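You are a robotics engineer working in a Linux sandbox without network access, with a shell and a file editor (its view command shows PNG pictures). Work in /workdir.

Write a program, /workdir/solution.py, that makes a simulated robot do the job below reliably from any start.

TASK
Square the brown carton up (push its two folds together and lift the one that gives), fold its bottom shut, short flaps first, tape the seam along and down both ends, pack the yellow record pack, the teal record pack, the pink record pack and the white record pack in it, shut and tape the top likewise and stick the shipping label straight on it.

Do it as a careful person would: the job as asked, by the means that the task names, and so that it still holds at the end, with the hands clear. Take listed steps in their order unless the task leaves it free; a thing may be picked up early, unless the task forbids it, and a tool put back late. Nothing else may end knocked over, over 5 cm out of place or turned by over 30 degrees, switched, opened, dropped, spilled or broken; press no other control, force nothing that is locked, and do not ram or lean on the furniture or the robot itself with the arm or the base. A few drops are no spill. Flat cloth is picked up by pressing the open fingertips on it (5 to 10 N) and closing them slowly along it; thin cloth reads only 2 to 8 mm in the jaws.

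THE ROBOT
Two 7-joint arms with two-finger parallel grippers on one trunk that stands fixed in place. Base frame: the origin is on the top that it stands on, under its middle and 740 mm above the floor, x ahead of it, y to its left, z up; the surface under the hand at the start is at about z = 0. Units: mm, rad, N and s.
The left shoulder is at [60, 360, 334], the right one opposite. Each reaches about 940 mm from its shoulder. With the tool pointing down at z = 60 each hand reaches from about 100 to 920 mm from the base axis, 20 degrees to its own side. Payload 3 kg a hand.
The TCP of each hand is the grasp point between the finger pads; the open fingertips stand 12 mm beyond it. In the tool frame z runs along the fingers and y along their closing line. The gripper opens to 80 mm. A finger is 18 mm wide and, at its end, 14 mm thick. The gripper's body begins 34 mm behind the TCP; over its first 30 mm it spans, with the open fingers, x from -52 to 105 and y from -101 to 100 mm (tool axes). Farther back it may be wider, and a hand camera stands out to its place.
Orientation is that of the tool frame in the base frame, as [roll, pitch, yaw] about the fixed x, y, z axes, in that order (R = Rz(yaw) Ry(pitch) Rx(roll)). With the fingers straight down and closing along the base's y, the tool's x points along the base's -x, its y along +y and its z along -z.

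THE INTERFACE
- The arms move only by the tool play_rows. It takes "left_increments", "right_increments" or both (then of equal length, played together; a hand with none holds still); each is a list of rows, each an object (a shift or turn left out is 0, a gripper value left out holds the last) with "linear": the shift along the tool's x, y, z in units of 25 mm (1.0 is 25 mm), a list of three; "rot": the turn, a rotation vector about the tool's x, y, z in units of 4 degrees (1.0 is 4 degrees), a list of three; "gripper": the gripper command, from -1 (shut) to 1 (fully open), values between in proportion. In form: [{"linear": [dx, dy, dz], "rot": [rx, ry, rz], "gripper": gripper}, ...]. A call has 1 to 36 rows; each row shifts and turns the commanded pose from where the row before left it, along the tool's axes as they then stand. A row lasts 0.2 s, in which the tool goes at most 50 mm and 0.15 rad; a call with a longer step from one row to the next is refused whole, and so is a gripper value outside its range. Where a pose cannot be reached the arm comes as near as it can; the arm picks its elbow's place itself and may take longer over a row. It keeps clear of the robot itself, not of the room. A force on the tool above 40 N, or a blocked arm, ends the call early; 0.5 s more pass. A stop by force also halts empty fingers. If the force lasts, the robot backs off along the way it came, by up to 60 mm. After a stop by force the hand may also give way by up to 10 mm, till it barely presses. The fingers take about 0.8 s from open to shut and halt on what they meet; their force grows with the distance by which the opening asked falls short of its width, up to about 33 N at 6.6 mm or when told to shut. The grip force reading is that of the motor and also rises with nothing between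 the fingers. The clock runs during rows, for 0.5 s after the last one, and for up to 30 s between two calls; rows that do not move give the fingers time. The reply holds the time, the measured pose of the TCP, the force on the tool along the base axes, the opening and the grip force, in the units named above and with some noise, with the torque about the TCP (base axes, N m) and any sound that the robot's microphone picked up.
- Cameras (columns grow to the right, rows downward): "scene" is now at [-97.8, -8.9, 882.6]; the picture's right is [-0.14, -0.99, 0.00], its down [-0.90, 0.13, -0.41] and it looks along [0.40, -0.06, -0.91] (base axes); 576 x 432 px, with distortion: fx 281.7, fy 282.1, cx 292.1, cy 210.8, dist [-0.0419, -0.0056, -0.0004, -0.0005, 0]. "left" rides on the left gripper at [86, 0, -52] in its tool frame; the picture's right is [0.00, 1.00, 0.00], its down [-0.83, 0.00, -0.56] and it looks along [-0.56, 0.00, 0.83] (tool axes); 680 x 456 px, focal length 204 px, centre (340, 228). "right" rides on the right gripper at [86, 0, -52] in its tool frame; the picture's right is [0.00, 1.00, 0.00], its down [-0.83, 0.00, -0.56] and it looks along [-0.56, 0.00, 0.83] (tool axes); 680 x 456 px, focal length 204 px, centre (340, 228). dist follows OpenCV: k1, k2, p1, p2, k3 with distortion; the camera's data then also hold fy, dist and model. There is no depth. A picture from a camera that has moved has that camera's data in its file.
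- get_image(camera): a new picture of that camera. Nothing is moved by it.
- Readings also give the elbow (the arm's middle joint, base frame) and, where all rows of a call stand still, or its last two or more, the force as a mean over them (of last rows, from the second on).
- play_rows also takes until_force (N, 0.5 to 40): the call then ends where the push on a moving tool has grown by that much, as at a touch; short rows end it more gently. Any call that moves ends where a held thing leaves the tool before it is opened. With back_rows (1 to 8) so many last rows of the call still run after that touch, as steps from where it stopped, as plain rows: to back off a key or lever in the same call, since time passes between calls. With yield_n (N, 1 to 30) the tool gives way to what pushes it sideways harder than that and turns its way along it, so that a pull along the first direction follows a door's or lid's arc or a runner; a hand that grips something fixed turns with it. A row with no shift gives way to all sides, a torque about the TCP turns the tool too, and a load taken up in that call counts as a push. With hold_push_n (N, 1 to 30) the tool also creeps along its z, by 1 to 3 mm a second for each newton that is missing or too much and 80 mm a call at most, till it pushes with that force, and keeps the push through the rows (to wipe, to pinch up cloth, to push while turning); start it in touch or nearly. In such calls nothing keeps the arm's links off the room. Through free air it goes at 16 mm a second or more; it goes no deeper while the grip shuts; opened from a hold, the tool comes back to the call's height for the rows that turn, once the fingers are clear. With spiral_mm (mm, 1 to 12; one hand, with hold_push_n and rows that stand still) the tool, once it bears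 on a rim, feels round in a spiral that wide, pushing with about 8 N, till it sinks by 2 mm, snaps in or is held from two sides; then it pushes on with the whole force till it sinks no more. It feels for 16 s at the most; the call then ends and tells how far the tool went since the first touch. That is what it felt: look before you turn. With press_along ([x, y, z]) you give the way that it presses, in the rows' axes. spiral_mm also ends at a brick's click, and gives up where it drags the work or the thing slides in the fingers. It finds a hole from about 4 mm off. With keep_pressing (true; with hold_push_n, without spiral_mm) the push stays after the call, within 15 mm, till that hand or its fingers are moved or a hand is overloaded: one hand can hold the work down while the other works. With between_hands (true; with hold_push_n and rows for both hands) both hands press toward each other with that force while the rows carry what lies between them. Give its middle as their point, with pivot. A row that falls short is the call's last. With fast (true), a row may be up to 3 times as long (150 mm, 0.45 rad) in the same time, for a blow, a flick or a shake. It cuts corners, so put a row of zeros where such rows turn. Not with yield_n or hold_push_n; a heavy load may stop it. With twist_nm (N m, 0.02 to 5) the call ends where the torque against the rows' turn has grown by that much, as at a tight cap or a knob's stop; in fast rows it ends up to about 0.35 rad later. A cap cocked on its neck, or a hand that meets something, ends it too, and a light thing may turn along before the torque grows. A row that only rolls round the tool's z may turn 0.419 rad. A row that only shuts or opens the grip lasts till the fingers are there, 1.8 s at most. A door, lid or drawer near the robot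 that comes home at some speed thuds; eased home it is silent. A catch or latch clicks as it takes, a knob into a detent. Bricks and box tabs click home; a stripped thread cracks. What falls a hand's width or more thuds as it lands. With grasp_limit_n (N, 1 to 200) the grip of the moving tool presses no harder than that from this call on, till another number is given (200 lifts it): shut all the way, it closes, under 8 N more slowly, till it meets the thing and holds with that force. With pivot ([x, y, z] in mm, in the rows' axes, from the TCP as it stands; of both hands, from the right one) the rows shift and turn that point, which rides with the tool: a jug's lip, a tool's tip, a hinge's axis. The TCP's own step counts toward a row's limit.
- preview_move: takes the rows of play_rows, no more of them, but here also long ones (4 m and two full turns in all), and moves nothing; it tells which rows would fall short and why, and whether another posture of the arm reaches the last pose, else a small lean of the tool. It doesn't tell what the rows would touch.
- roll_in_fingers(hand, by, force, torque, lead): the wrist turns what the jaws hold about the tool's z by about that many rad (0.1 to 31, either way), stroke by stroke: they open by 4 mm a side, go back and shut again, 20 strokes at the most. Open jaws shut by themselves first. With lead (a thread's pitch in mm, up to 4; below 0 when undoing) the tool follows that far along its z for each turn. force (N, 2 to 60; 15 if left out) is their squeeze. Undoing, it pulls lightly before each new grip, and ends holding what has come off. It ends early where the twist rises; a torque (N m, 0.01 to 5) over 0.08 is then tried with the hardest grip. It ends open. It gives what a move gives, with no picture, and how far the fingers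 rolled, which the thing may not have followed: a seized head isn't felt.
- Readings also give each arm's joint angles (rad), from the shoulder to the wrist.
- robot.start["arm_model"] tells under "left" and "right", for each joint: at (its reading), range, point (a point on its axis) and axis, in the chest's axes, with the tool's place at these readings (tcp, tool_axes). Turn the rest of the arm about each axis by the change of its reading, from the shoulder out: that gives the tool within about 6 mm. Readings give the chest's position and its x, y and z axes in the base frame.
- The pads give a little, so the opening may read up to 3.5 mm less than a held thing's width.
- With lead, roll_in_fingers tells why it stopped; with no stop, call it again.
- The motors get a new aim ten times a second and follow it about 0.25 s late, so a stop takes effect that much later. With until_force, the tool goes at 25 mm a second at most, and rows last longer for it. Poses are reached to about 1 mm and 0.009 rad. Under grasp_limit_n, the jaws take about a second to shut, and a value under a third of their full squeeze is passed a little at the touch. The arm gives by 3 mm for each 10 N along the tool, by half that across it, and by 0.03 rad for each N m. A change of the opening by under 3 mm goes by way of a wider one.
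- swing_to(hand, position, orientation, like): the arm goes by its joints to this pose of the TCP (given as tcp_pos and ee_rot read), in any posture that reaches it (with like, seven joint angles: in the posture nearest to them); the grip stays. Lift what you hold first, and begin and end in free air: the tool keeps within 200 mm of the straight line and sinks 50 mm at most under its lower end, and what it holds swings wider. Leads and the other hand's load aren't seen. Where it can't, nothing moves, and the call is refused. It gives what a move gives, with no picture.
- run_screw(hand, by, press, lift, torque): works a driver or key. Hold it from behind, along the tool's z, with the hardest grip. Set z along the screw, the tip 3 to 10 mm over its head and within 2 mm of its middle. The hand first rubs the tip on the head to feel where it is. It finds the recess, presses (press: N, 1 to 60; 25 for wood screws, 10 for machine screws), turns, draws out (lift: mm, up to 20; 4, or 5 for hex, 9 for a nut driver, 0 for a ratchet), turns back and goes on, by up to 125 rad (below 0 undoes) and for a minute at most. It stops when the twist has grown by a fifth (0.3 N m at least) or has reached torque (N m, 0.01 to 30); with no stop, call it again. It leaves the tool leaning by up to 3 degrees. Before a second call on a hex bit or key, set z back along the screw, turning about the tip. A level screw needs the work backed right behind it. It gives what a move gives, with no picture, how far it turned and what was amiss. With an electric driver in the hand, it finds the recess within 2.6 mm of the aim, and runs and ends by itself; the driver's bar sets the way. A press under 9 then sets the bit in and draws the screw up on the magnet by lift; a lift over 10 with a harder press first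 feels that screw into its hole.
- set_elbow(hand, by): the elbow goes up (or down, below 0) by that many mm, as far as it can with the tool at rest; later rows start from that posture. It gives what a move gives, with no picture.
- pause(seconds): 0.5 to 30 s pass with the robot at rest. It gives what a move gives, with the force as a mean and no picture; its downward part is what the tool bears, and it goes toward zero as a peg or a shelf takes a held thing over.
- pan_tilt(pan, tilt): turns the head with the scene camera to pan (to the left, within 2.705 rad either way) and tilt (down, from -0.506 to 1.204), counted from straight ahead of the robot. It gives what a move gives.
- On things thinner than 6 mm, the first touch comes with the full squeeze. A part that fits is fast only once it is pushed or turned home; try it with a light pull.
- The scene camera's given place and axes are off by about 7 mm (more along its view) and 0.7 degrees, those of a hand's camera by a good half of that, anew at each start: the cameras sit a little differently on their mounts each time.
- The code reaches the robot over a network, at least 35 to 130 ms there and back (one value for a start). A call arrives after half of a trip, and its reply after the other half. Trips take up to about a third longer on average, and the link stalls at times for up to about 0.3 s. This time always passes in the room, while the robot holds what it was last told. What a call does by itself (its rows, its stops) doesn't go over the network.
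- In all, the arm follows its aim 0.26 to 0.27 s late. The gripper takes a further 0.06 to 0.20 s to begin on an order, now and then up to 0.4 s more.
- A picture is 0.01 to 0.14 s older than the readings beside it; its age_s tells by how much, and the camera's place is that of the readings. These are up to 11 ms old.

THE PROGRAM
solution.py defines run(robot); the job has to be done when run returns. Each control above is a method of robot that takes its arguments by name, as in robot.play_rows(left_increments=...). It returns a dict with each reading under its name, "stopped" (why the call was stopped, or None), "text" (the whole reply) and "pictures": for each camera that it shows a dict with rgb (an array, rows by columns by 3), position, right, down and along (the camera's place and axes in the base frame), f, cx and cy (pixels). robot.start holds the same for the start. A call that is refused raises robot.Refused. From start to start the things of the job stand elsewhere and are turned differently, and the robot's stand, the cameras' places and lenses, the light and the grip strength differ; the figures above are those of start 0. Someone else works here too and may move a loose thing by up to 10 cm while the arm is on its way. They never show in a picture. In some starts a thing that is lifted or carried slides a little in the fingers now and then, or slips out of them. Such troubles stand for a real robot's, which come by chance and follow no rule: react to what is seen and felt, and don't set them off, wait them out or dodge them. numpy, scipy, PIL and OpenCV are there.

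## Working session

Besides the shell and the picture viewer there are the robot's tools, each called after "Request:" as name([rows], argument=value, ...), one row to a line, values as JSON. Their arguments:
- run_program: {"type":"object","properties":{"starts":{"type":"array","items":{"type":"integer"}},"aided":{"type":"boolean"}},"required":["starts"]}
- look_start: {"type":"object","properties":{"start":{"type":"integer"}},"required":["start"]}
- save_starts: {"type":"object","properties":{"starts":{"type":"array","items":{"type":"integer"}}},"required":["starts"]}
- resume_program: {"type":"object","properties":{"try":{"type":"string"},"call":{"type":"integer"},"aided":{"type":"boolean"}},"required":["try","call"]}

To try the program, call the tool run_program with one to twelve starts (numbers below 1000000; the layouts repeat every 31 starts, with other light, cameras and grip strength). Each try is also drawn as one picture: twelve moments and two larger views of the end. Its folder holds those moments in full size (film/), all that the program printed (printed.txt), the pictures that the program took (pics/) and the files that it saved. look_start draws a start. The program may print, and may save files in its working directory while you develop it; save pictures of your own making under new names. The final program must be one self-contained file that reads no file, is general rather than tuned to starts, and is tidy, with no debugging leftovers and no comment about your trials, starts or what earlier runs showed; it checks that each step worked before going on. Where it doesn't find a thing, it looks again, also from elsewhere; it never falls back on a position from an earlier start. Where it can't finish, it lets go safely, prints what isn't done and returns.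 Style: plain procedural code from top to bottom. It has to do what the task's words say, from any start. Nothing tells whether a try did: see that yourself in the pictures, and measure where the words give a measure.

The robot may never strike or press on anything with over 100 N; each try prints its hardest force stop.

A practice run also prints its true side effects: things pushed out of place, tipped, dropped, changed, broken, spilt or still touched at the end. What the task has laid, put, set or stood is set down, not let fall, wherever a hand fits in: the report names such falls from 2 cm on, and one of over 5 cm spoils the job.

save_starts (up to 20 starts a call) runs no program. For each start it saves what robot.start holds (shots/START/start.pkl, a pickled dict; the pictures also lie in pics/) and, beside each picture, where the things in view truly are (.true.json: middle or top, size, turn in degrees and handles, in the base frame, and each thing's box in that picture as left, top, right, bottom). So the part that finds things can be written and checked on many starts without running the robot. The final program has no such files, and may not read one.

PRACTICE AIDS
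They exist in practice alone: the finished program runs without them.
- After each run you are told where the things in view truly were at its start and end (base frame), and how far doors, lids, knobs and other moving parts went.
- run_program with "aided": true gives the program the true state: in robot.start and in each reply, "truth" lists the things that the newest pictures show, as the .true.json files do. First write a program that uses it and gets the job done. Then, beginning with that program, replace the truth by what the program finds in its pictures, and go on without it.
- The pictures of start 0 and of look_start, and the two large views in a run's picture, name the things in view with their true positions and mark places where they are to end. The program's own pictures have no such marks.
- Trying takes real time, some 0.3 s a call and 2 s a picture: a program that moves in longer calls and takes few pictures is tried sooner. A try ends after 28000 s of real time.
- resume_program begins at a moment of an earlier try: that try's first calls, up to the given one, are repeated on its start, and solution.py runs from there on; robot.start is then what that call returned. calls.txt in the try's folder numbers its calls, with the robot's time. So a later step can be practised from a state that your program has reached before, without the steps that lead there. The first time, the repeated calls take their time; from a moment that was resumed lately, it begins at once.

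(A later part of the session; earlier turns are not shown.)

```bash
mkdir -p /workdir/dev && cd /workdir/dev && cat > lib0.py <<'EOF'
import json, pickle
import numpy as np
import cv2
from scipy.spatial.transform import Rotation as Rot

S = {}
def unit(v):
    v = np.asarray(v, float); return v / np.linalg.norm(v)
def Rz(a): return Rot.from_euler('z', a, degrees=True).as_matrix()
def Ry(a): return Rot.from_euler('y', a, degrees=True).as_matrix()
def Rx(a): return Rot.from_euler('x', a, degrees=True).as_matrix()
DOWN = np.diag([-1., 1., -1.])
def frame(z, x):
    z = unit(z); x = np.asarray(x, float); x = unit(x - z * (x @ z))
    return np.column_stack([x, np.cross(z, x), z])
def init(robot):
    S['robot'] = robot; S['r'] = robot.start; S['n'] = 0
def note(r):
    S['r'] = r; S['n'] += 1
    return r
def pose(h):
    r = S['r']
    return np.array(r[h + '_tcp_pos'], float), Rot.from_euler('xyz', r[h + '_ee_rot']).as_matrix()
def show(tag=''):
    r = S['r']
    print('#%d %s t=%.1f' % (S['n'], tag, r['time_s']), 'stopped:', r['stopped'])
    for h in ('left', 'right'):
        print('   ', h[0], r[h + '_tcp_pos'], r[h + '_ee_rot'], 'F', r[h + '_ft_force'], 'w', r[h + '_width'], 'q', r[h + '_joint angles'])
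def interp(a, b, n):
    (p0, R0), (p1, R1) = a, b
    rv = Rot.from_matrix(R0.T @ R1).as_rotvec()
    return [(p0 + (np.asarray(p1) - p0) * k / n, R0 @ Rot.from_rotvec(rv * k / n).as_matrix()) for k in range(1, n + 1)]
def steps(a, b, v=45, w=0.14):
    return max(1, int(np.ceil(max(np.linalg.norm(np.asarray(b[0]) - a[0]) / v, Rot.from_matrix(a[1].T @ b[1]).magnitude() / w))))
def to_rows(start, path, grip=None):
    rows = []; p0, R0 = start
    for p, R in path:
        row = {'linear': (R0.T @ (p - p0) / 25).tolist(), 'rot': (np.degrees(Rot.from_matrix(R0.T @ R).as_rotvec()) / 4).tolist()}
        if grip is not None: row['gripper'] = grip / 40 - 1
        rows.append(row); p0, R0 = p, R
    return rows
def go(h, p=None, R=None, grip=None, v=45, w=0.14, **kw):
    a = pose(h)
    b = (a[0] if p is None else np.asarray(p, float), a[1] if R is None else R)
    rows = to_rows(a, interp(a, b, steps(a, b, v, w)), grip)
    for i in range(0, len(rows), 36):
        r = note(S['robot'].play_rows(**{h + '_increments': rows[i:i + 36]}, **kw))
        if r['stopped']: break
    return r
def look(c):
    return note(S['robot'].get_image(camera=c))
def cam_pose(eye, target, up):
    al = unit(np.asarray(target, float) - eye); dn = -np.asarray(up, float); dn = unit(dn - al * (dn @ al))
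    x = -0.826 * dn - 0.563 * al; z = -0.563 * dn + 0.826 * al
    R = frame(z, x)
    return np.asarray(eye, float) - R @ np.array([86, 0, -52.]), R
EOF
cat > e1.py <<'EOF'
def run(robot):
    init(robot)
    print(dir(robot))
    r = go('right', [330, -150, 330], DOWN); show()
    print(r['text']); print(r.keys(), r['pictures'].keys())
    r = go('right', [420, -150, 260], DOWN); show()
    r = look('right'); print(r['text']); print(r.keys(), r['pictures'].keys())
    r = go('right', [420, -150, 380], DOWN); show()
    r = go('right', [420, -620, 380], DOWN @ Ry(30)); show()
    r = look('right')
    for t in r['truth']: print(t)
    r = look('scene')
    for t in r['truth']: print(t)
    r = go('right', [420, -620, 380], DOWN @ Ry(-30)); show()
    r = look('right')
    for t in r['truth']: print(t)
EOF
cat lib0.py e1.py > ../solution.py
```

```text
(no output)
```

Request:
run_program(starts=[0], aided=true)

```text
start 0: the program crashed; ended at 3 s after 3 calls; force stops 0; side effects: none; picture: runs/003_start0/film.png
truly, at the start (base frame, mm): brown carton middle [207.0, -112.0, 2.0], turned -96.0 degrees; yellow record pack middle [127.0, 137.0, 92.0], turned -82.0 degrees; brown carton inside top [111.0, -103.0, 94.0], turned -96.0 degrees; teal record pack middle [216.0, 191.0, 92.0], turned -76.0 degrees; pink record pack middle [288.0, 166.0, 92.0], turned -89.0 degrees; white record pack middle [364.0, 191.0, 92.0], turned -76.0 degrees; shipping label middle [386.0, -483.0, 75.0], turned -113.0 degrees; leaflet middle [526.0, -152.0, 133.0], turned -89.0 degrees; brown carton back top flap middle [338.0, -306.0, 12.0], turned to 0.0 degrees (shut 90.0, open 0.0); label feeder middle [410.0, -493.0, 38.0], turned -113.0 degrees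; brown carton front top flap middle [355.0, -127.0, 2.0], turned to 0.0 degrees (shut 90.0, open 0.0); brown carton left top flap middle [353.0, -111.0, 9.0], turned to 0.0 degrees (shut 90.0, open 0.0)
truly, at the end (base frame, mm): brown carton middle [207.0, -112.0, 2.0], turned -96.0 degrees; yellow record pack middle [127.0, 137.0, 92.0], turned -82.0 degrees; brown carton inside top [111.0, -103.0, 94.0], turned -96.0 degrees; teal record pack middle [216.0, 191.0, 92.0], turned -76.0 degrees; pink record pack middle [288.0, 166.0, 92.0], turned -89.0 degrees; white record pack middle [364.0, 191.0, 92.0], turned -76.0 degrees; shipping label middle [386.0, -483.0, 75.0], turned -113.0 degrees; leaflet middle [526.0, -152.0, 133.0], turned -89.0 degrees; brown carton left top flap middle [353.0, -111.0, 9.0], turned to 0.0 degrees (shut 90.0, open 0.0); brown carton front top flap middle [355.0, -127.0, 2.0], turned to 0.0 degrees (shut 90.0, open 0.0); brown carton back top flap middle [338.0, -306.0, 12.0], turned to 0.0 degrees (shut 90.0, open 0.0); brown carton left wall middle [209.0, -97.0, 9.0], turned to 2.0 degrees (shut 90.0, open 0.0); brown carton back wall middle [190.0, -291.0, 12.0], turned to 178.0 degrees (shut 90.0, open 0.0); label feeder middle [410.0, -493.0, 38.0], turned -113.0 degrees; brown carton left bottom flap middle [64.0, -83.0, 9.0], turned to 0.0 degrees (shut 90.0, open 0.0); brown carton front bottom flap middle [59.0, -98.0, 2.0], turned to 0.0 degrees (shut 90.0, open 0.0)
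truly, parts that move: brown carton back top flap turns from 90 (shut) to 0 (open) degrees: 0 at the start, 0 to 0 on the way, 0 at the end; brown carton front top flap turns from 90 (shut) to 0 (open) degrees: 0 at the start, 0 to 0 on the way, 0 at the end; brown carton left top flap turns from 90 (shut) to 0 (open) degrees: 0 at the start, 0 to 0 on the way, 0 at the end; brown carton left wall turns from 90 (shut) to 0 (open) degrees: 2 at the start, 2 to 2 on the way, 2 at the end; brown carton back wall turns from 90 (shut) to 0 (open) degrees: 178 at the start, 178 to 178 on the way, 178 at the end; brown carton left bottom flap turns from 90 (shut) to 0 (open) degrees: 0 at the start, 0 to 0 on the way, 0 at the end; brown carton front bottom flap turns from 90 (shut) to 0 (open) degrees: 0 at the start, 0 to 0 on the way, 0 at the end; brown carton back bottom flap turns from 90 (shut) to 0 (open) degrees: 0 at the start, 0 to 0 on the way, 0 at the end
=1.8 stopped: None
    l [455.4, 166.9, 411.5] [3.141, 0.0, -3.141] F [0.7, -0.9, -1.1] w 80.0 q [0.208, -0.384, 0.215, 2.257, 0.084, 1.262, 0.382]
    r [330.2, -150.5, 330.1] [-3.14, 0.004, 3.14] F [-0.7, -0.3, 0.0] w 80.0 q [0.304, -0.689, 0.33, 2.683, 0.225, 1.131, 0.466]
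time_s: 1.8
left_tcp_pos: [455.4, 166.9, 411.5]
left_ee_rot: [3.141, 0.0, -3.141]
left_ft_force: [0.7, -0.9, -1.1]
left_wrist_torque: [0.0, 0.03, 0.01]
left_width: 80.0
left_grasp_force: 0.0
left_joint angles: [0.208, -0.384, 0.215, 2.257, 0.084, 1.262, 0.382]
left_elbow: [16.3, 353.3, 654.4]
right_tcp_pos: [330.2, -150.5, 330.1]
right_ee_rot: [-3.14, 0.004, 3.14]
right_ft_force: [-0.7, -0.3, 0.0]
right_wrist_torque: [0.04, -0.01, -0.01]
right_width: 80.0
right_grasp_force: 0.1
right_joint angles: [0.304, -0.689, 0.33, 2.683, 0.225, 1.131, 0.466]
right_elbow: [-79.7, -375.4, 629.3]
right joints allow a turn about the tool's z of: [2.094, -5.236]
chest position: [-0.0, -0.2, 334.1]
chest axes: [[1.0, -0.0001, 0.0], [0.0001, 1.0, 0.0], [0.0, 0.0, 1.0]]
head pan, tilt: [-0.143, 1.152]
dict_keys(['stopped', 'text', 'time_s', 'left_tcp_pos', 'left_ee_rot', 'left_ft_force', 'left_wrist_torque', 'left_width', 'left_grasp_force', 'left_joint angles', 'left_elbow', 'right_tcp_pos', 'right_ee_rot', 'right_ft_force', 'right_wrist_torque', 'right_width', 'right_grasp_force', 'right_joint angles', 'right_elbow', "right joints allow a turn about the tool's z of", 'chest position', 'chest axes', 'head pan, tilt', 'truth', 'pictures']) dict_keys([])
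#2  t=3.0 stopped: None
    l [455.5, 167.1, 411.6] [3.141, 0.0, -3.141] F [-0.3, 0.2, 0.0] w 80.0 q [0.208, -0.384, 0.215, 2.258, 0.084, 1.26, 0.382]
    r [419.2, -148.8, 259.4] [-3.141, -0.005, -3.14] F [-0.6, 1.0, -0.2] w 80.0 q [0.194, -0.311, 0.337, 2.588, 0.136, 0.855, 0.426]
taken
dict_keys(['stopped', 'text', 'taken', 'truth', 'pictures']) dict_keys(['right'])
Traceback (most recent call last):
  File "solution.py", line 64, in run
    r = go('right', [420, -150, 380], DOWN); show()
  File "solution.py", line 43, in go
    a = pose(h)
  File "solution.py", line 23, in pose
    return np.array(r[h + '_tcp_pos'], float), Rot.from_euler('xyz', r[h + '_ee_rot']).as_matrix()
                    ~^^^^^^^^^^^^^^^^
KeyError: 'right_tcp_pos'
```

```bash
cd /workdir/dev && python3 - <<'EOF'
s=open('lib0.py').read()
s=s.replace("    return note(S['robot'].get_image(camera=c))","    S['n'] += 1\n    return S['robot'].get_image(camera=c)")
open('lib0.py','w').write(s)
EOF
cat > e1.py <<'EOF'
def run(robot):
    init(robot)
    r = go('right', [420, -150, 260], DOWN); show()
    r = look('right')
    for y in (-40,-150,-260):
        go('right', [470, y, 265], DOWN); look('right')
        go('right', [420, y, 165], DOWN); look('right')
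        go('right', [390, y, 90], DOWN); look('right')
        go('right', [400, y, 200], DOWN)
    r = go('right', [420, -150, 380], DOWN); show()
    r = go('right', [420, -620, 380], DOWN @ Ry(30)); show()
    r = look('right')
    for t in r['truth']: print(t)
    r = look('scene')
    r = go('right', [320, -640, 250], DOWN @ Ry(30)); show()
    r = look('right')
    for t in r['truth']: print(t)
EOF
cat lib0.py e1.py > ../solution.py; ls -R ../runs
```

```text
../runs:
003_start0

../runs/003_start0:
calls.txt
film
film.png
pics
printed.txt
solution.py

../runs/003_start0/film:
00_0s.png
01_0s.png
02_0s.png
03_0s.png
04_0s.png
05_0s.png
06_3s.png
07_3s.png
08_3s.png
09_3s.png
10_3s.png
11_3s.png

../runs/003_start0/pics:
000_left.json
000_left.png
000_right.json
000_right.png
000_scene.json
000_scene.png
003_right.json
003_right.png
```

Request:
run_program(starts=[0], aided=true)

```text
start 0: the program ran to its end; ended at 26 s after 29 calls; force stops 0; side effects: none; picture: runs/004_start0/film.png
truly, at the start (base frame, mm): brown carton middle [207.0, -112.0, 2.0], turned -96.0 degrees; yellow record pack middle [127.0, 137.0, 92.0], turned -82.0 degrees; brown carton inside top [111.0, -103.0, 94.0], turned -96.0 degrees; teal record pack middle [216.0, 191.0, 92.0], turned -76.0 degrees; pink record pack middle [288.0, 166.0, 92.0], turned -89.0 degrees; white record pack middle [364.0, 191.0, 92.0], turned -76.0 degrees; shipping label middle [386.0, -483.0, 75.0], turned -113.0 degrees; leaflet middle [526.0, -152.0, 133.0], turned -89.0 degrees; brown carton back top flap middle [338.0, -306.0, 12.0], turned to 0.0 degrees (shut 90.0, open 0.0); label feeder middle [410.0, -493.0, 38.0], turned -113.0 degrees; brown carton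 front top flap middle [355.0, -127.0, 2.0], turned to 0.0 degrees (shut 90.0, open 0.0); brown carton left top flap middle [353.0, -111.0, 9.0], turned to 0.0 degrees (shut 90.0, open 0.0)
truly, at the end (base frame, mm): brown carton middle [207.0, -112.0, 2.0], turned -96.0 degrees; yellow record pack middle [127.0, 137.0, 92.0], turned -82.0 degrees; brown carton inside top [111.0, -103.0, 94.0], turned -96.0 degrees; teal record pack middle [216.0, 191.0, 92.0], turned -76.0 degrees; pink record pack middle [288.0, 166.0, 92.0], turned -89.0 degrees; white record pack middle [364.0, 191.0, 92.0], turned -76.0 degrees; shipping label middle [386.0, -483.0, 75.0], turned -113.0 degrees; red tape gun middle [154.0, -582.0, 29.0], turned 10.0 degrees; label feeder middle [410.0, -493.0, 38.0], turned -113.0 degrees; brown carton right top flap middle [333.0, -320.0, 5.0], turned to -0.0 degrees (shut 90.0, open 0.0); brown carton back top flap middle [338.0, -306.0, 12.0], turned to 0.0 degrees (shut 90.0, open 0.0); brown carton right wall middle [188.0, -306.0, 5.0], turned to 2.0 degrees (shut 90.0, open 0.0); brown carton back wall middle [190.0, -291.0, 12.0], turned to 178.0 degrees (shut 90.0, open 0.0)
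truly, parts that move: brown carton back top flap turns from 90 (shut) to 0 (open) degrees: 0 at the start, 0 to 0 on the way, 0 at the end; brown carton front top flap turns from 90 (shut) to 0 (open) degrees: 0 at the start, 0 to 0 on the way, 0 at the end; brown carton left top flap turns from 90 (shut) to 0 (open) degrees: 0 at the start, 0 to 0 on the way, 0 at the end; brown carton left wall turns from 90 (shut) to 0 (open) degrees: 2 at the start, 2 to 2 on the way, 2 at the end; brown carton back wall turns from 90 (shut) to 0 (open) degrees: 178 at the start, 178 to 178 on the way, 178 at the end; brown carton left bottom flap turns from 90 (shut) to 0 (open) degrees: 0 at the start, 0 to 0 on the way, 0 at the end; brown carton front bottom flap turns from 90 (shut) to 0 (open) degrees: 0 at the start, 0 to 0 on the way, 0 at the end; brown carton back bottom flap turns from 90 (shut) to 0 (open) degrees: 0 at the start, 0 to 0 on the way, 0 at the end
0, 29.0], 'size': [307.0, 125.0, 58.0], 'yaw': 10.0, 'tilt': 0, 'foot_top_z': [0.0, 58.0], 'handles': [[65.0, -615.0, 29.0]]}
#28  t=26.2 stopped: None
    l [455.3, 166.9, 411.6] [3.141, 0.0, -3.141] F [0.3, 0.0, -0.4] w 80.0 q [0.208, -0.384, 0.215, 2.258, 0.084, 1.262, 0.382]
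    r [320.0, -638.5, 252.4] [-3.136, -0.527, -3.14] F [-0.5, 0.3, -0.2] w 80.0 q [-0.255, -0.162, -0.407, 2.429, -0.387, 1.318, -0.459]
{'name': 'brown carton', 'centre': [207.0, -112.0, 2.0], 'size': [210.0, 206.0, 4.0], 'yaw': -96.0, 'tilt': 0, 'foot_top_z': [0.0, 4.0]}
{'name': 'yellow record pack', 'centre': [127.0, 137.0, 92.0], 'size': [184.0, 32.0, 184.0], 'yaw': -82.0, 'tilt': 0, 'foot_top_z': [0.0, 184.0]}
{'name': 'brown carton inside', 'top': [111.0, -103.0, 94.0], 'size': [198.0, 168.0], 'yaw': -96.0}
{'name': 'teal record pack', 'centre': [216.0, 191.0, 92.0], 'size': [184.0, 32.0, 184.0], 'yaw': -76.0, 'tilt': 0, 'foot_top_z': [0.0, 184.0]}
{'name': 'pink record pack', 'centre': [288.0, 166.0, 92.0], 'size': [184.0, 32.0, 184.0], 'yaw': -89.0, 'tilt': 0, 'foot_top_z': [0.0, 184.0]}
{'name': 'white record pack', 'centre': [364.0, 191.0, 92.0], 'size': [184.0, 32.0, 184.0], 'yaw': -76.0, 'tilt': 0, 'foot_top_z': [0.0, 184.0]}
{'name': 'shipping label', 'centre': [386.0, -483.0, 75.0], 'size': [76.0, 114.0, 0.0], 'yaw': -113.0, 'tilt': 0, 'foot_top_z': [75.0, 76.0]}
{'name': 'red tape gun', 'centre': [154.0, -582.0, 29.0], 'size': [307.0, 125.0, 58.0], 'yaw': 10.0, 'tilt': 0, 'foot_top_z': [0.0, 58.0], 'handles': [[65.0, -615.0, 29.0]]}
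{'name': 'label feeder', 'centre': [410.0, -493.0, 38.0], 'size': [120.0, 118.0, 75.0], 'yaw': -113.0, 'tilt': 0, 'foot_top_z': [0.0, 75.0]}
{'name': 'brown carton right top flap', 'centre': [333.0, -320.0, 5.0], 'handles': [[370.0, -324.0, 5.0]], 'moves': 'turns', 'axis': [-0.1, -0.99, 0.03], 'pivot': [287.0, -316.0, 5.0], 'now': -0.0, 'shut_open': [90.0, 0.0]}
{'name': 'brown carton back top flap', 'centre': [338.0, -306.0, 12.0], 'handles': [[375.0, -309.0, 12.0]], 'moves': 'turns', 'axis': [0.1, 1.0, 0.0], 'pivot': [293.0, -301.0, 12.0], 'now': 0.0, 'shut_open': [90.0, 0.0]}
{'name': 'brown carton right wall', 'centre': [188.0, -306.0, 5.0], 'moves': 'turns', 'axis': [-1.0, 0.1, 0.0], 'pivot': [197.0, -217.0, 4.0], 'now': 2.0, 'shut_open': [90.0, 0.0]}
{'name': 'brown carton back wall', 'centre': [190.0, -291.0, 12.0], 'moves': 'turns', 'axis': [-1.0, 0.1, 0.0], 'pivot': [180.0, -396.0, 10.0], 'now': 178.0, 'shut_open': [90.0, 0.0]}
```

View /workdir/runs/004_start0/film.png

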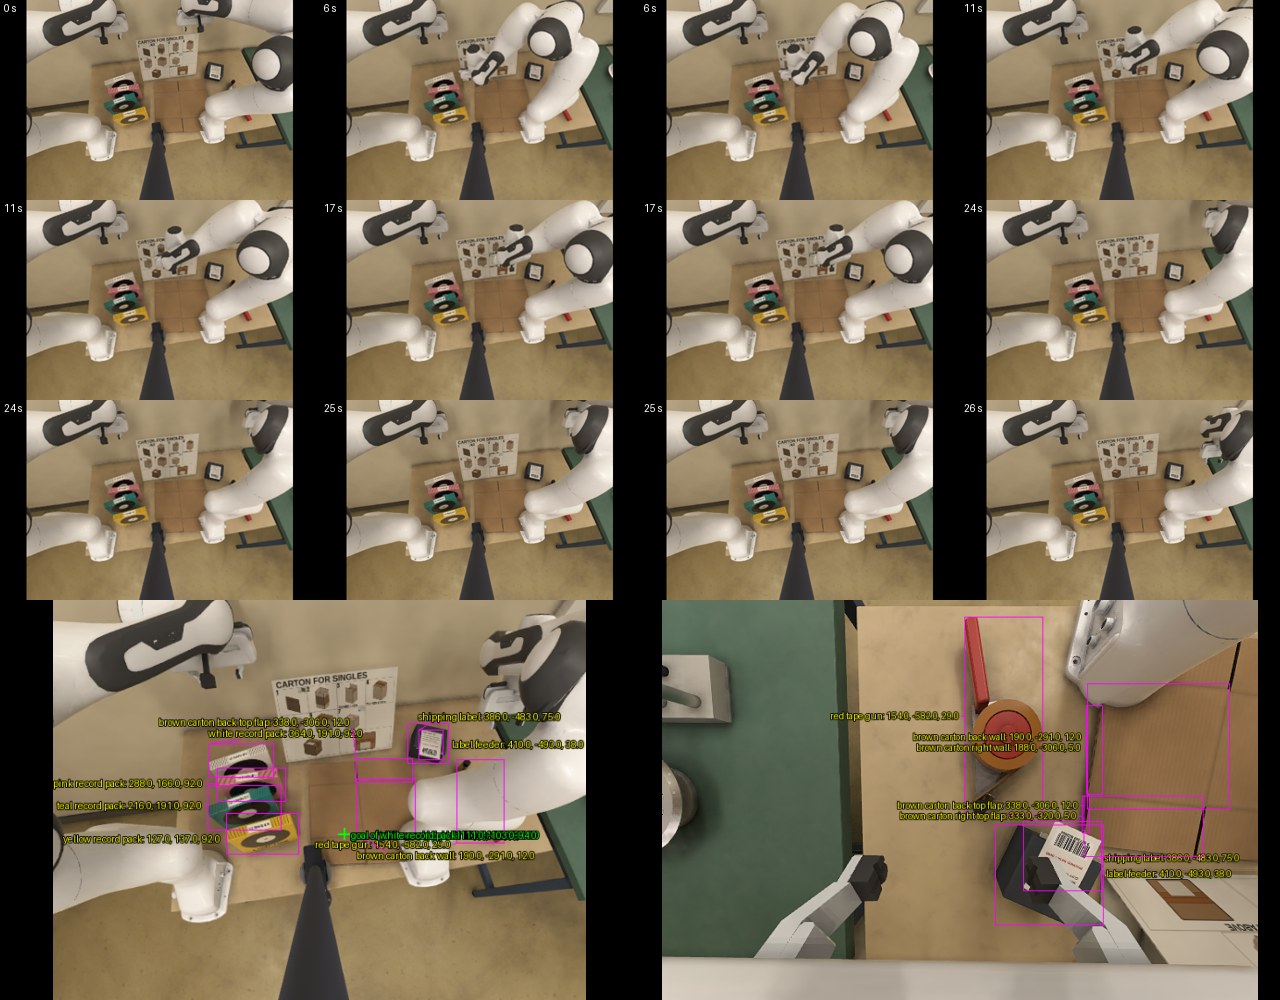

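```bash
cd /workdir/runs/004_start0; ls pics film; head -c 1200 calls.txt; python3 -c "
from PIL import Image
import glob
fs=sorted(glob.glob('pics/*right.png'))[1:]
print(fs, Image.open(glob.glob('film/*')[0]).size)
im=Image.new('RGB',(680*3,456*4))
for i,f in enumerate(fs):
    im.paste(Image.open(f).rotate(180),(680*(i%3),456*(i//3)))
im.save('/tmp/m.png')
"
```

```text
film:
00_0s.png
01_6s.png
02_6s.png
03_11s.png
04_11s.png
05_17s.png
06_17s.png
07_24s.png
08_24s.png
09_25s.png
10_25s.png
11_26s.png

pics:
000_left.json
000_left.png
000_right.json
000_right.png
000_scene.json
000_scene.png
002_right.json
002_right.png
004_right.json
004_right.png
006_right.json
006_right.png
009_right.json
009_right.png
012_right.json
012_right.png
015_right.json
015_right.png
017_right.json
017_right.png
020_right.json
020_right.png
023_right.json
023_right.png
025_right.json
025_right.png
030_right.json
030_right.png
031_scene.json
031_scene.png
033_right.json
033_right.png
1 1.8 s play_rows
2 1.9 s get_image
3 3.1 s play_rows
4 3.2 s get_image
5 4.4 s play_rows
6 4.5 s get_image
7 5.6 s play_rows
8 5.7 s get_image
9 6.9 s play_rows
10 9.1 s play_rows
11 9.2 s get_image
12 11.2 s play_rows
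13 11.3 s get_image
14 12.3 s play_rows
15 12.4 s get_image
16 13.7 s play_rows
17 15.9 s play_rows
18 16.0 s get_image
19 17.2 s play_rows
20 17.3 s get_image
21 18.5 s play_rows
22 18.6 s get_image
23 19.8 s play_rows
24 21.6 s play_rows
25 24.4 s play_rows
26 24.5 s get_image
27 24.6 s get_image
28 26.2 s play_rows
29 26.3 s get_image
['pics/002_right.png', 'pics/004_right.png', 'pics/006_right.png', 'pics/009_right.png', 'pics/012_right.png', 'pics/015_right.png', 'pics/017_right.png', 'pics/020_right.png', 'pics/023_right.png', 'pics/025_right.png', 'pics/030_right.png', 'pics/033_right.png'] (640, 400)
```

View /tmp/m.png

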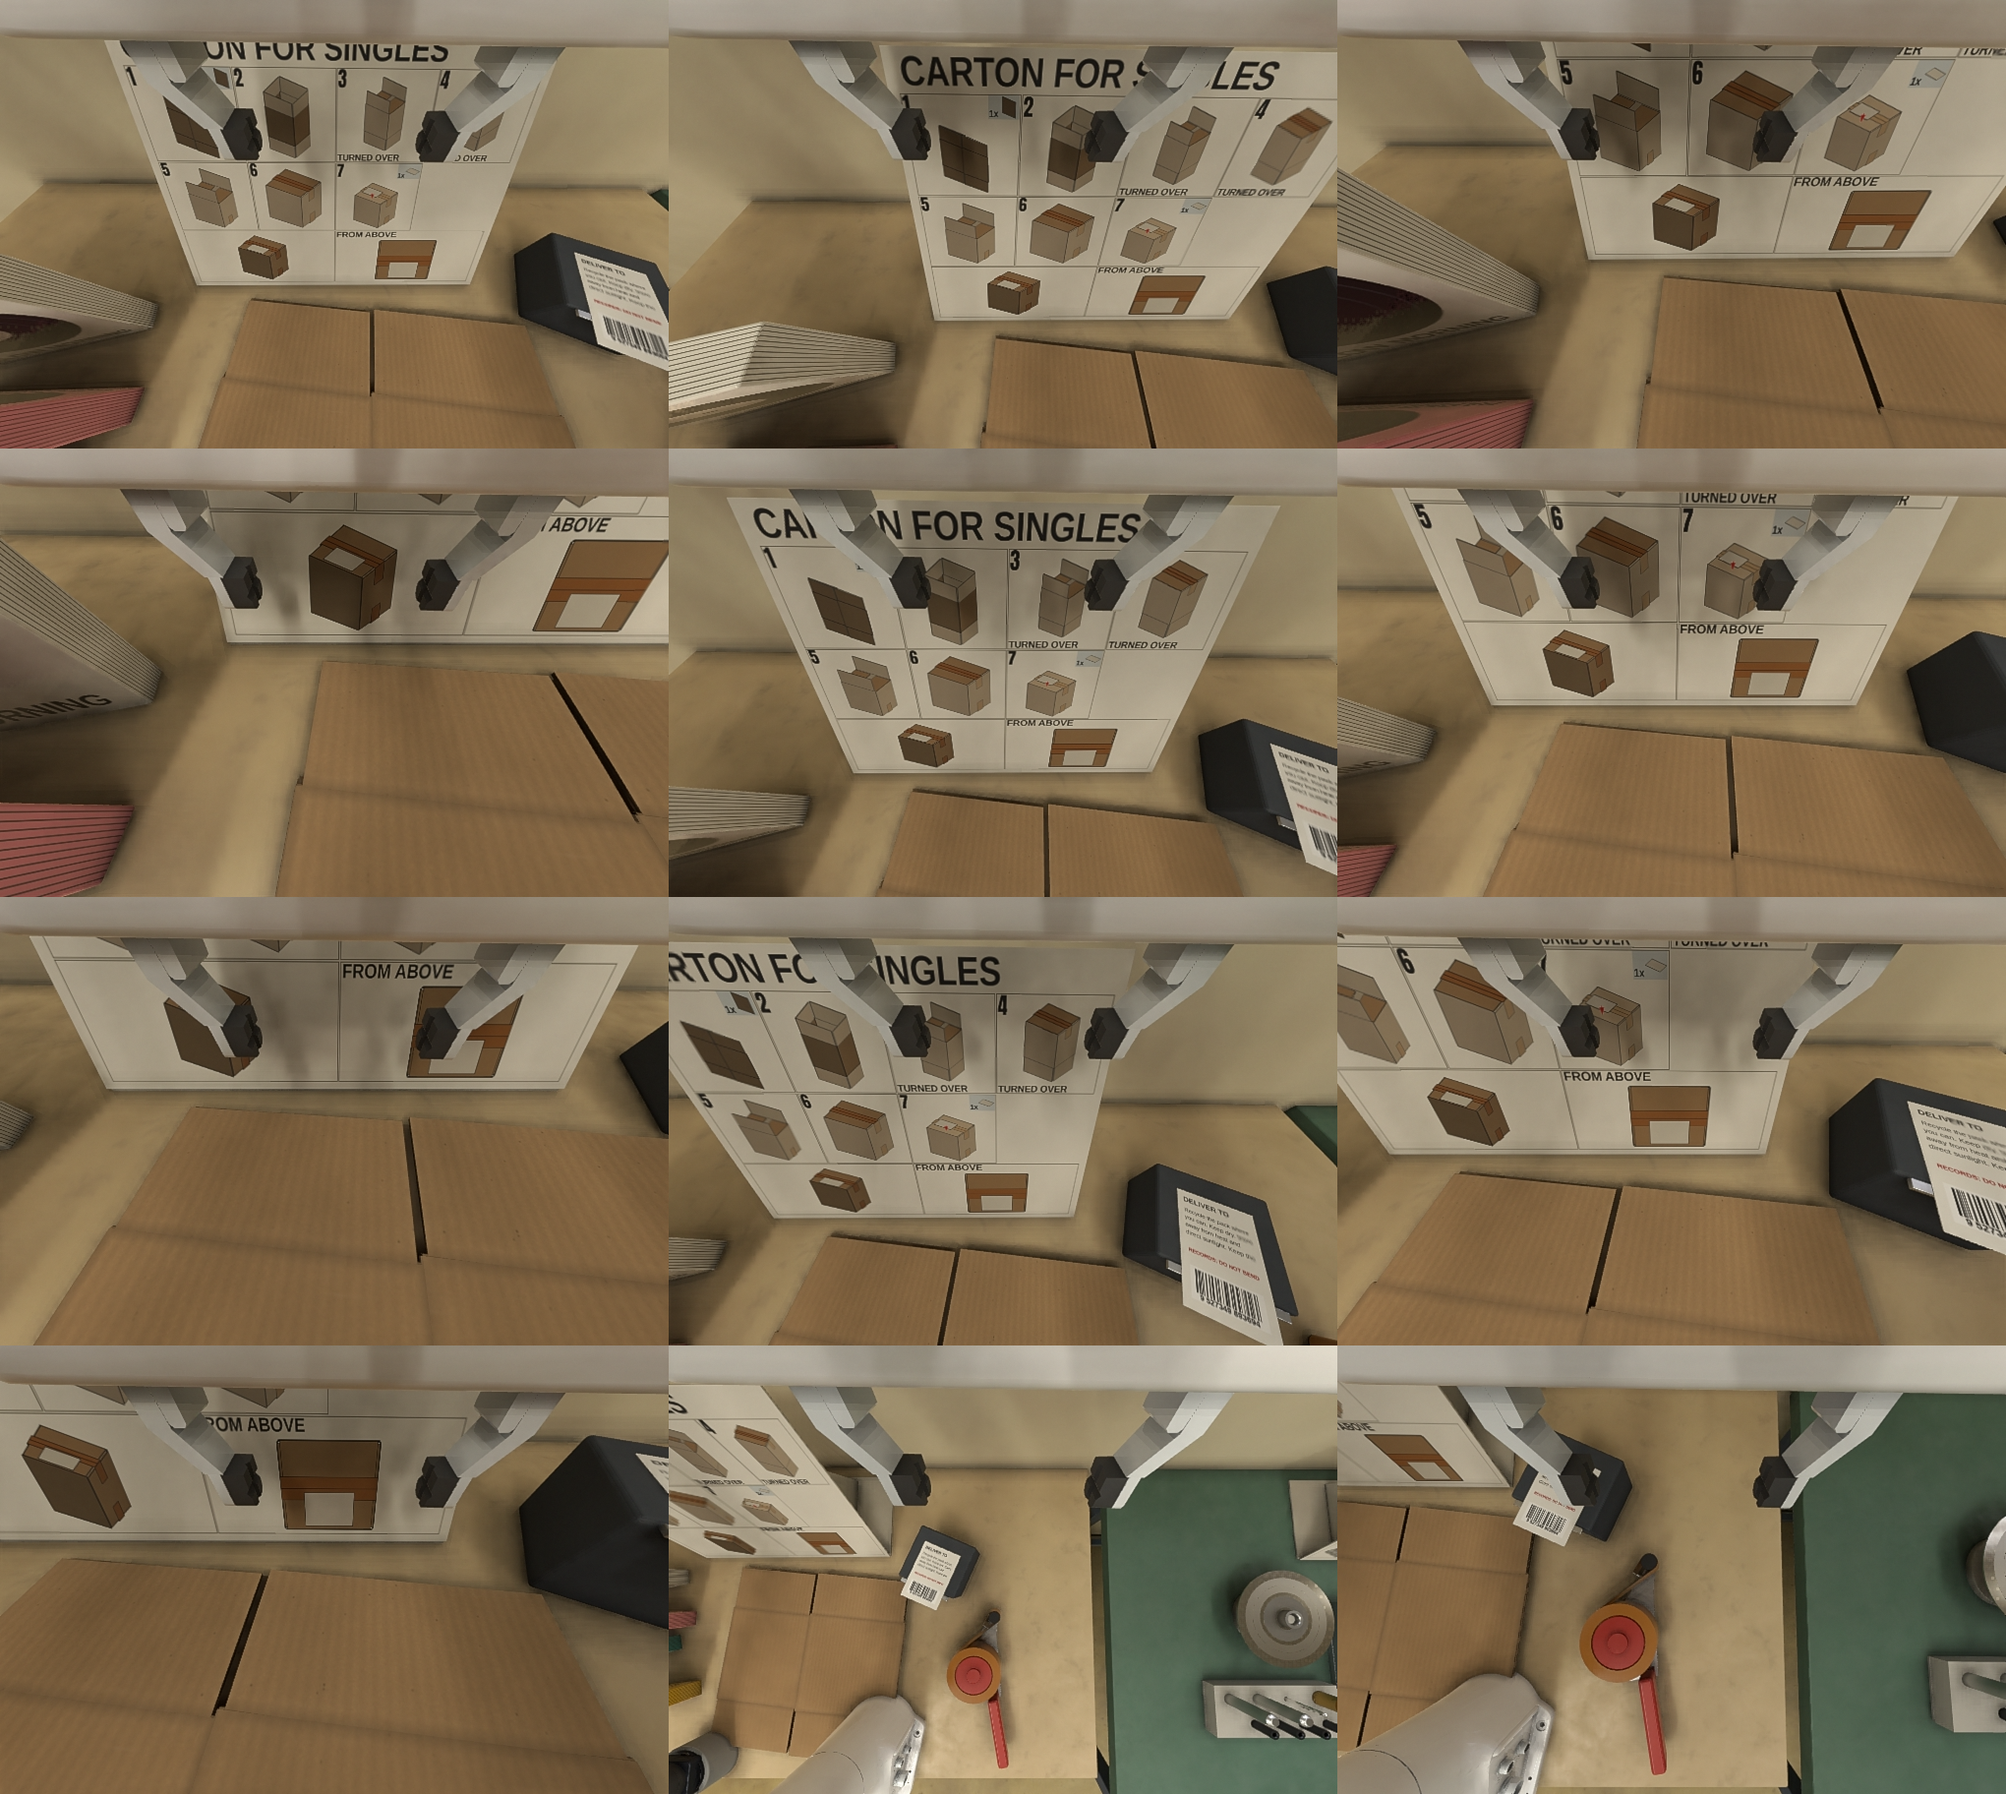

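```bash
cd /workdir/dev && cat > e2.py <<'EOF'
def run(robot):
    init(robot)
    go('right', [420, -600, 330], DOWN @ Ry(30))
    for eye, tgt, up in [([230,-580,200],[230,-580,0],[-1,0,0]), ([280,-575,185],[300,-575,0],[-1,0,0]),
                         ([380,-580,190],[260,-570,30],[-1,0,0]),
                         ([260,-680,150],[260,-570,30],[0,1,0]),([260,-690,70],[260,-600,0],[0,1,0]),([260,-680,250],[260,-570,30],[0,1,0]),
                         ([100,-620,220],[100,-620,0],[-1,0,0]),([260,-570,260],[260,-570,0],[-1,0,0]),
                         ([240,-470,250],[250,-570,30],[0,-1,0]),([230,-490,130],[230,-540,0],[0,-1,0])]:
        go('right', *cam_pose(eye, tgt, up)); show(); look('right')
    go('right', [300,-400,400], DOWN)
    go('right', [350,-200,450], DOWN)
    go('left', *cam_pose([350,100,520],[350,-200,480],[0,0,1])); show(); look('left')
    go('right', [350,-200,450], Rz(90) @ DOWN); show(); look('left')
    go('right', grip=0); show(); look('left')
    go('right', [350,-200,450], Rz(180) @ DOWN); show(); look('left')
EOF
cat lib0.py e2.py > ../solution.py
cat > mont.py <<'EOF'
import sys,glob
from PIL import Image, ImageDraw
# usage: mont.py out cols scale files...
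out,cols,sc=sys.argv[1],int(sys.argv[2]),float(sys.argv[3]); fs=sys.argv[4:]
ims=[Image.open(f).convert('RGB') for f in fs]
W=int(max(i.width for i in ims)*sc);H=int(max(i.height for i in ims)*sc)
im=Image.new('RGB',(W*cols,H*((len(fs)+cols-1)//cols)))
for k,(f,i) in enumerate(zip(fs,ims)):
    i=i.resize((int(i.width*sc),int(i.height*sc)),Image.LANCZOS); ImageDraw.Draw(i).text((3,3),f.split('/')[-1],fill=(255,255,0))
    im.paste(i,(W*(k%cols),H*(k//cols)))
im.save(out)
EOF
for g in egl osmesa; do MUJOCO_GL=$g python3 -c "
import mujoco; print(mujoco.__version__)
m=mujoco.MjModel.from_xml_string('<mujoco><worldbody><geom size=\"1\"/></worldbody></mujoco>');d=mujoco.MjData(m);r=mujoco.Renderer(m);r.update_scene(d);print(r.render().shape)" 2>&1 | tail -2; done; which gcc g++ cc
```

```text
                         ^^^^^^^^^^^^^^^^^^^^^^^^^^^^^^
AttributeError: 'NoneType' object has no attribute 'eglQueryString'
                                        ^^^^^^^^^^^^^^^^
AttributeError: 'NoneType' object has no attribute 'glGetError'which: no gcc in (/usr/local/sbin:/usr/local/bin:/usr/sbin:/usr/bin:/sbin:/bin)
which: no g++ in (/usr/local/sbin:/usr/local/bin:/usr/sbin:/usr/bin:/sbin:/bin)
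which: no cc in (/usr/local/sbin:/usr/local/bin:/usr/sbin:/usr/bin:/sbin:/bin)
```

Request:
run_program(starts=[0], aided=true)

```text
start 0: the program ran to its end; ended at 38 s after 31 calls; force stops 2, the hardest at 46 N; side effects: none; picture: runs/005_start0/film.png
truly, at the start (base frame, mm): brown carton middle [207.0, -112.0, 2.0], turned -96.0 degrees; yellow record pack middle [127.0, 137.0, 92.0], turned -82.0 degrees; brown carton inside top [111.0, -103.0, 94.0], turned -96.0 degrees; teal record pack middle [216.0, 191.0, 92.0], turned -76.0 degrees; pink record pack middle [288.0, 166.0, 92.0], turned -89.0 degrees; white record pack middle [364.0, 191.0, 92.0], turned -76.0 degrees; shipping label middle [386.0, -483.0, 75.0], turned -113.0 degrees; leaflet middle [526.0, -152.0, 133.0], turned -89.0 degrees; brown carton back top flap middle [338.0, -306.0, 12.0], turned to 0.0 degrees (shut 90.0, open 0.0); label feeder middle [410.0, -493.0, 38.0], turned -113.0 degrees; brown carton front top flap middle [355.0, -127.0, 2.0], turned to 0.0 degrees (shut 90.0, open 0.0); brown carton left top flap middle [353.0, -111.0, 9.0], turned to 0.0 degrees (shut 90.0, open 0.0)
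truly, at the end (base frame, mm): yellow record pack middle [127.0, 137.0, 92.0], turned -82.0 degrees; brown carton inside top [111.0, -103.0, 94.0], turned -96.0 degrees; teal record pack middle [216.0, 191.0, 92.0], turned -76.0 degrees; pink record pack middle [288.0, 166.0, 92.0], turned -89.0 degrees; white record pack middle [364.0, 191.0, 92.0], turned -76.0 degrees; shipping label middle [386.0, -483.0, 75.0], turned -113.0 degrees; leaflet middle [526.0, -152.0, 133.0], turned -89.0 degrees
truly, parts that move: brown carton back top flap turns from 90 (shut) to 0 (open) degrees: 0 at the start, 0 to 0 on the way, 0 at the end; brown carton front top flap turns from 90 (shut) to 0 (open) degrees: 0 at the start, 0 to 0 on the way, 0 at the end; brown carton left top flap turns from 90 (shut) to 0 (open) degrees: 0 at the start, 0 to 0 on the way, 0 at the end; brown carton back wall turns from 90 (shut) to 0 (open) degrees: 178 at the start, 178 to 178 on the way, 178 at the end; brown carton back bottom flap turns from 90 (shut) to 0 (open) degrees: 0 at the start, 0 to 0 on the way, 0 at the end; brown carton right top flap turns from 90 (shut) to 0 (open) degrees: -0 at the start, -0 to -0 on the way, -0 at the end; brown carton right wall turns from 90 (shut) to 0 (open) degrees: 2 at the start, 2 to 2 on the way, 2 at the end; brown carton left wall turns from 90 (shut) to 0 (open) degrees: 2 at the start, 2 to 2 on the way, 2 at the end
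1, 0.8] w 80.0 q [0.208, -0.384, 0.215, 2.257, 0.084, 1.262, 0.382]
    r [257.9, -674.6, 150.7] [-3.141, -1.061, 1.569] F [-0.7, 0.5, 0.5] w 80.0 q [-0.627, 0.478, -0.59, 2.11, 0.485, 1.73, 0.044]
#14  t=16.0 stopped: None
    l [455.5, 167.0, 411.6] [3.141, 0.0, -3.141] F [0.9, 0.3, 0.5] w 80.0 q [0.208, -0.384, 0.215, 2.257, 0.084, 1.262, 0.382]
    r [143.8, -621.3, 129.3] [-3.142, -0.604, -3.131] F [0.1, -0.9, 0.5] w 80.0 q [-0.475, -0.202, -0.567, 2.88, -0.782, 0.96, -0.393]
#16  t=17.7 stopped: None
    l [455.4, 167.1, 411.6] [3.141, 0.0, -3.141] F [0.4, -0.7, 0.6] w 80.0 q [0.208, -0.384, 0.215, 2.258, 0.084, 1.262, 0.382]
    r [304.1, -572.0, 171.5] [3.136, -0.597, 3.142] F [-0.5, -0.5, -0.1] w 80.0 q [-0.213, -0.087, -0.351, 2.609, -0.356, 1.168, -0.319]
#18  t=20.7 stopped: None
    l [455.4, 166.9, 411.6] [3.141, 0.0, -3.141] F [0.7, 0.7, 0.3] w 80.0 q [0.208, -0.384, 0.215, 2.258, 0.084, 1.26, 0.382]
    r [259.8, -499.4, 151.6] [-2.974, -0.893, -2.155] F [0.5, 0.1, 0.1] w 80.0 q [0.6, -0.422, -0.745, 3.033, -1.199, 1.307, -0.216]
#20  t=21.6 stopped: None
    l [455.4, 166.9, 411.6] [3.141, 0.0, -3.141] F [0.1, 0.4, 0.2] w 80.0 q [0.208, -0.384, 0.215, 2.257, 0.084, 1.262, 0.382]
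    r [259.7, -499.4, 151.6] [-2.974, -0.895, -2.157] F [0.3, 0.3, 0.2] w 80.0 q [0.599, -0.421, -0.744, 3.033, -1.199, 1.307, -0.218]
#24  t=30.2 stopped: None
    l [349.1, 15.1, 465.6] [0.014, -1.105, 1.562] F [-0.9, -0.6, -0.6] w 80.0 q [0.478, -0.435, 0.024, 2.812, 2.251, 1.6, 0.661]
    r [348.5, -196.1, 445.3] [-3.14, -0.002, -3.138] F [0.9, 0.8, 0.9] w 80.0 q [0.67, -0.73, -0.112, 2.436, -0.077, 1.435, 0.593]
#26  t=33.3 stopped: None
    l [349.2, 15.1, 465.6] [0.009, -1.106, 1.566] F [0.2, 0.4, -0.5] w 80.0 q [0.476, -0.433, 0.023, 2.81, 2.248, 1.602, 0.661]
    r [351.3, -202.2, 451.9] [-3.141, 0.002, -1.569] F [-0.4, -0.3, 0.0] w 80.0 q [1.063, -0.805, -0.398, 2.412, -0.283, 1.497, -0.771]
#28  t=35.0 stopped: None
    l [349.2, 15.1, 465.6] [0.009, -1.106, 1.566] F [-0.3, -0.3, -0.3] w 80.0 q [0.476, -0.433, 0.023, 2.81, 2.248, 1.602, 0.661]
    r [351.3, -202.2, 451.7] [3.14, 0.0, -1.573] F [-0.2, -0.2, -0.2] w 0.1 q [1.063, -0.805, -0.398, 2.412, -0.283, 1.497, -0.77]
#30  t=38.2 stopped: None
    l [349.2, 15.1, 465.6] [0.009, -1.106, 1.566] F [0.4, 1.1, 0.6] w 80.0 q [0.476, -0.433, 0.023, 2.81, 2.248, 1.602, 0.661]
    r [351.1, -198.8, 451.2] [3.14, -0.006, 0.005] F [-0.4, -0.4, -0.6] w 0.1 q [1.492, -0.984, -0.635, 2.386, -0.522, 1.627, -2.073]
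```

```bash
cd /workdir/runs/005_start0; grep '^#' printed.txt; python3 ../../dev/mont.py /tmp/m.png 3 0.9 $(ls pics/*right.png | tail -n +2 | sed '6d')
```

```text
#2  t=4.2 stopped: None
#4  t=5.3 stopped: None
#6  t=7.3 stopped: stopped in row 6 (right hand): the force on the tool passed its limit at 46 N (the readings are from after the stop); the commanded pose is now the measured one
#8  t=10.4 stopped: None
#10  t=11.5 stopped: stopped in row 2 (right hand): the force on the tool passed its limit at 46 N (the readings are from after the stop); the commanded pose is now the measured one
#12  t=12.9 stopped: None
#14  t=16.0 stopped: None
#16  t=17.7 stopped: None
#18  t=20.7 stopped: None
#20  t=21.6 stopped: None
#24  t=30.2 stopped: None
#26  t=33.3 stopped: None
#28  t=35.0 stopped: None
#30  t=38.2 stopped: None
```

View /tmp/m.png

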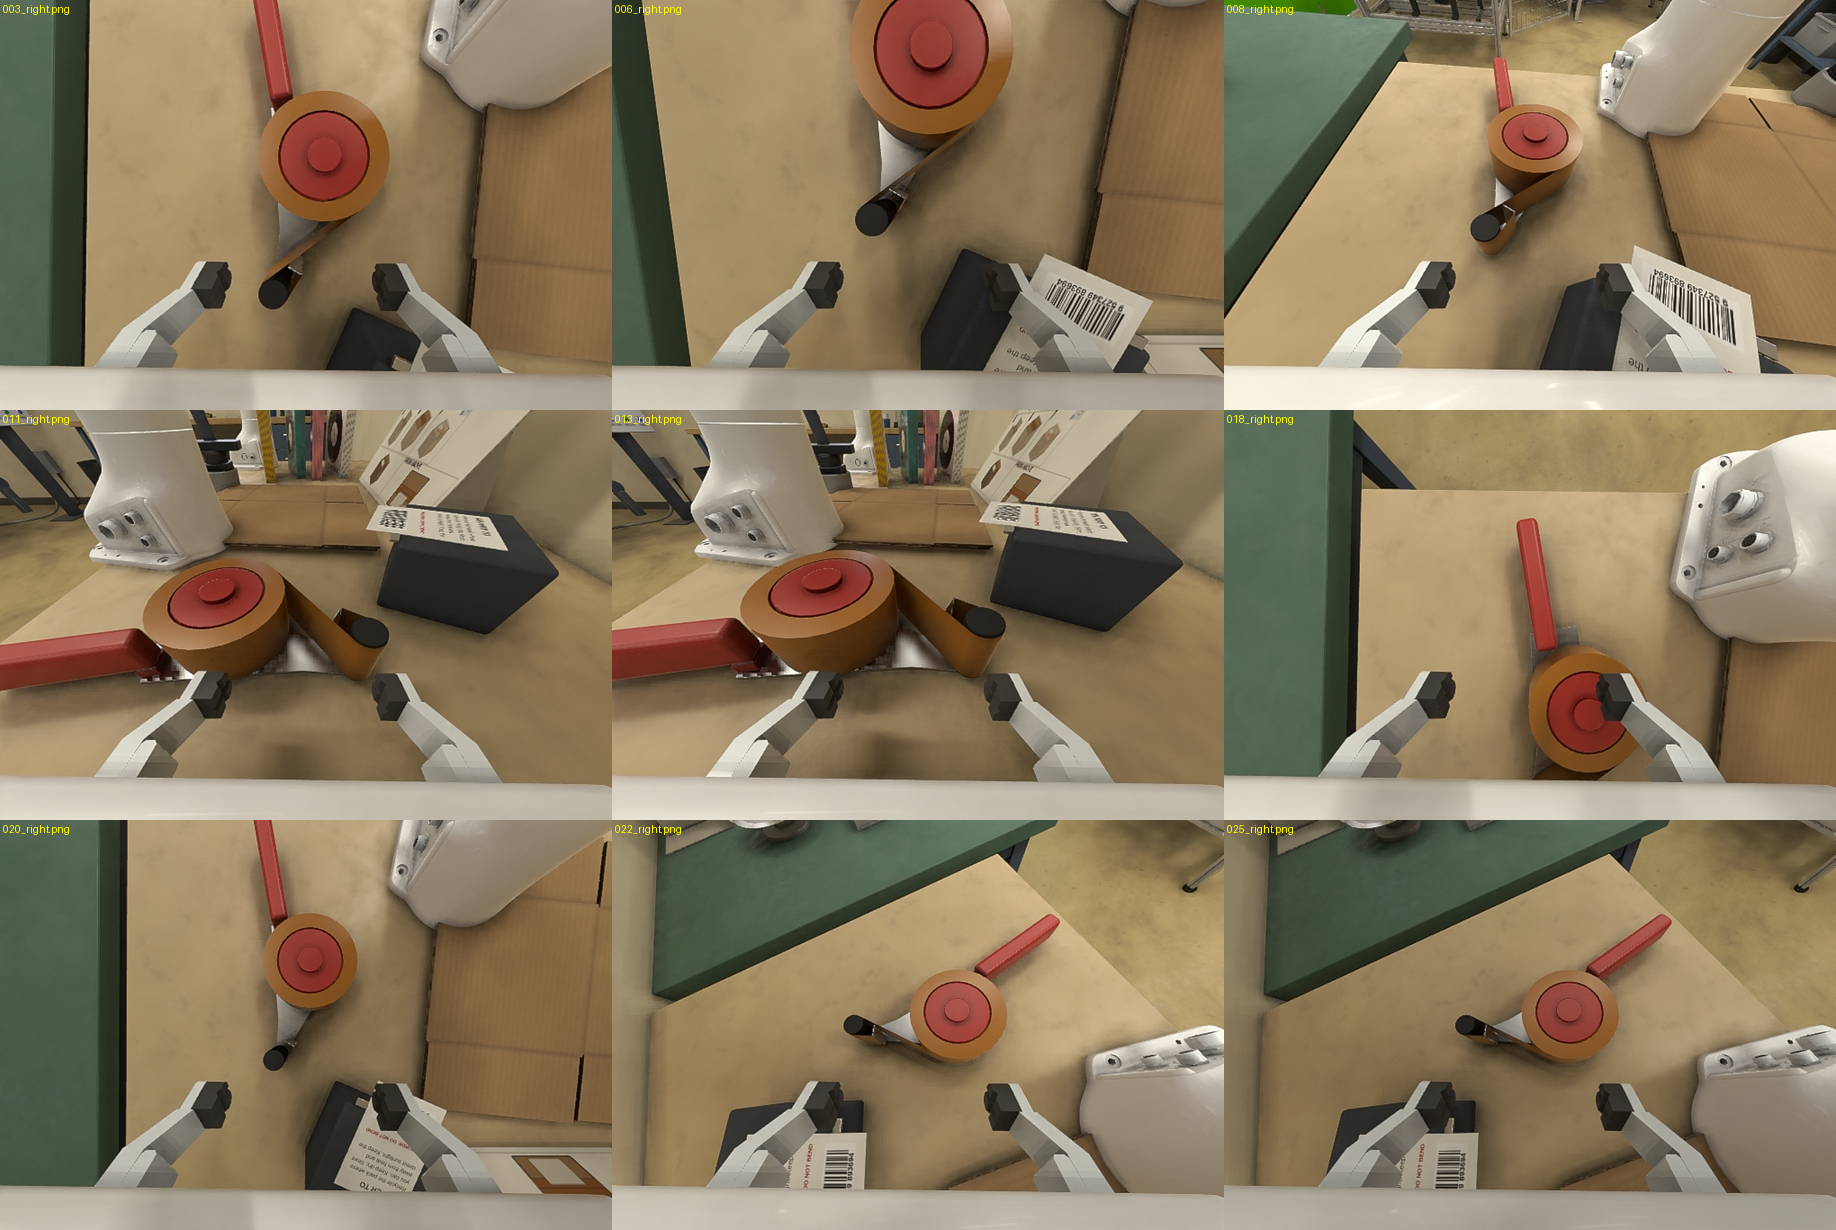

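```bash
cd /workdir/runs/005_start0; grep -A2 -E '^#(6|10) ' printed.txt | grep ' r '; python3 -c "
from PIL import Image
cr=[('003',(310,300)),('006',(305,225)),('008',(300,245)),('011',(400,250)),('013',(410,240)),('020',(315,255)),('022',(290,235)),('003',(340,260))]
im=Image.new('RGB',(400*4,400*2))
for k,(n,(x,y)) in enumerate(cr):
    im.paste(Image.open(f'pics/{n}_right.png').crop((x-50,y-50,x+50,y+50)).resize((400,400),Image.BICUBIC).point(lambda v:255*(v/255)**0.7),(400*(k%4),400*(k//4)))
im.save('/tmp/z.png')
"; python3 ../../dev/mont.py /tmp/m.png 2 1 $(ls pics/*left.png | tail -n +2)
```

```text
    r [350.8, -573.1, 99.1] [3.018, -1.073, -3.019] F [-0.7, -0.8, 1.0] w 80.0 q [-0.187, 0.508, -0.244, 2.164, -0.274, 1.501, -0.342]
    r [259.5, -648.4, 42.3] [-3.137, -1.374, 1.565] F [0.1, -1.4, 3.0] w 80.0 q [-0.766, 0.892, -0.435, 1.906, 0.583, 1.876, -0.075]
```

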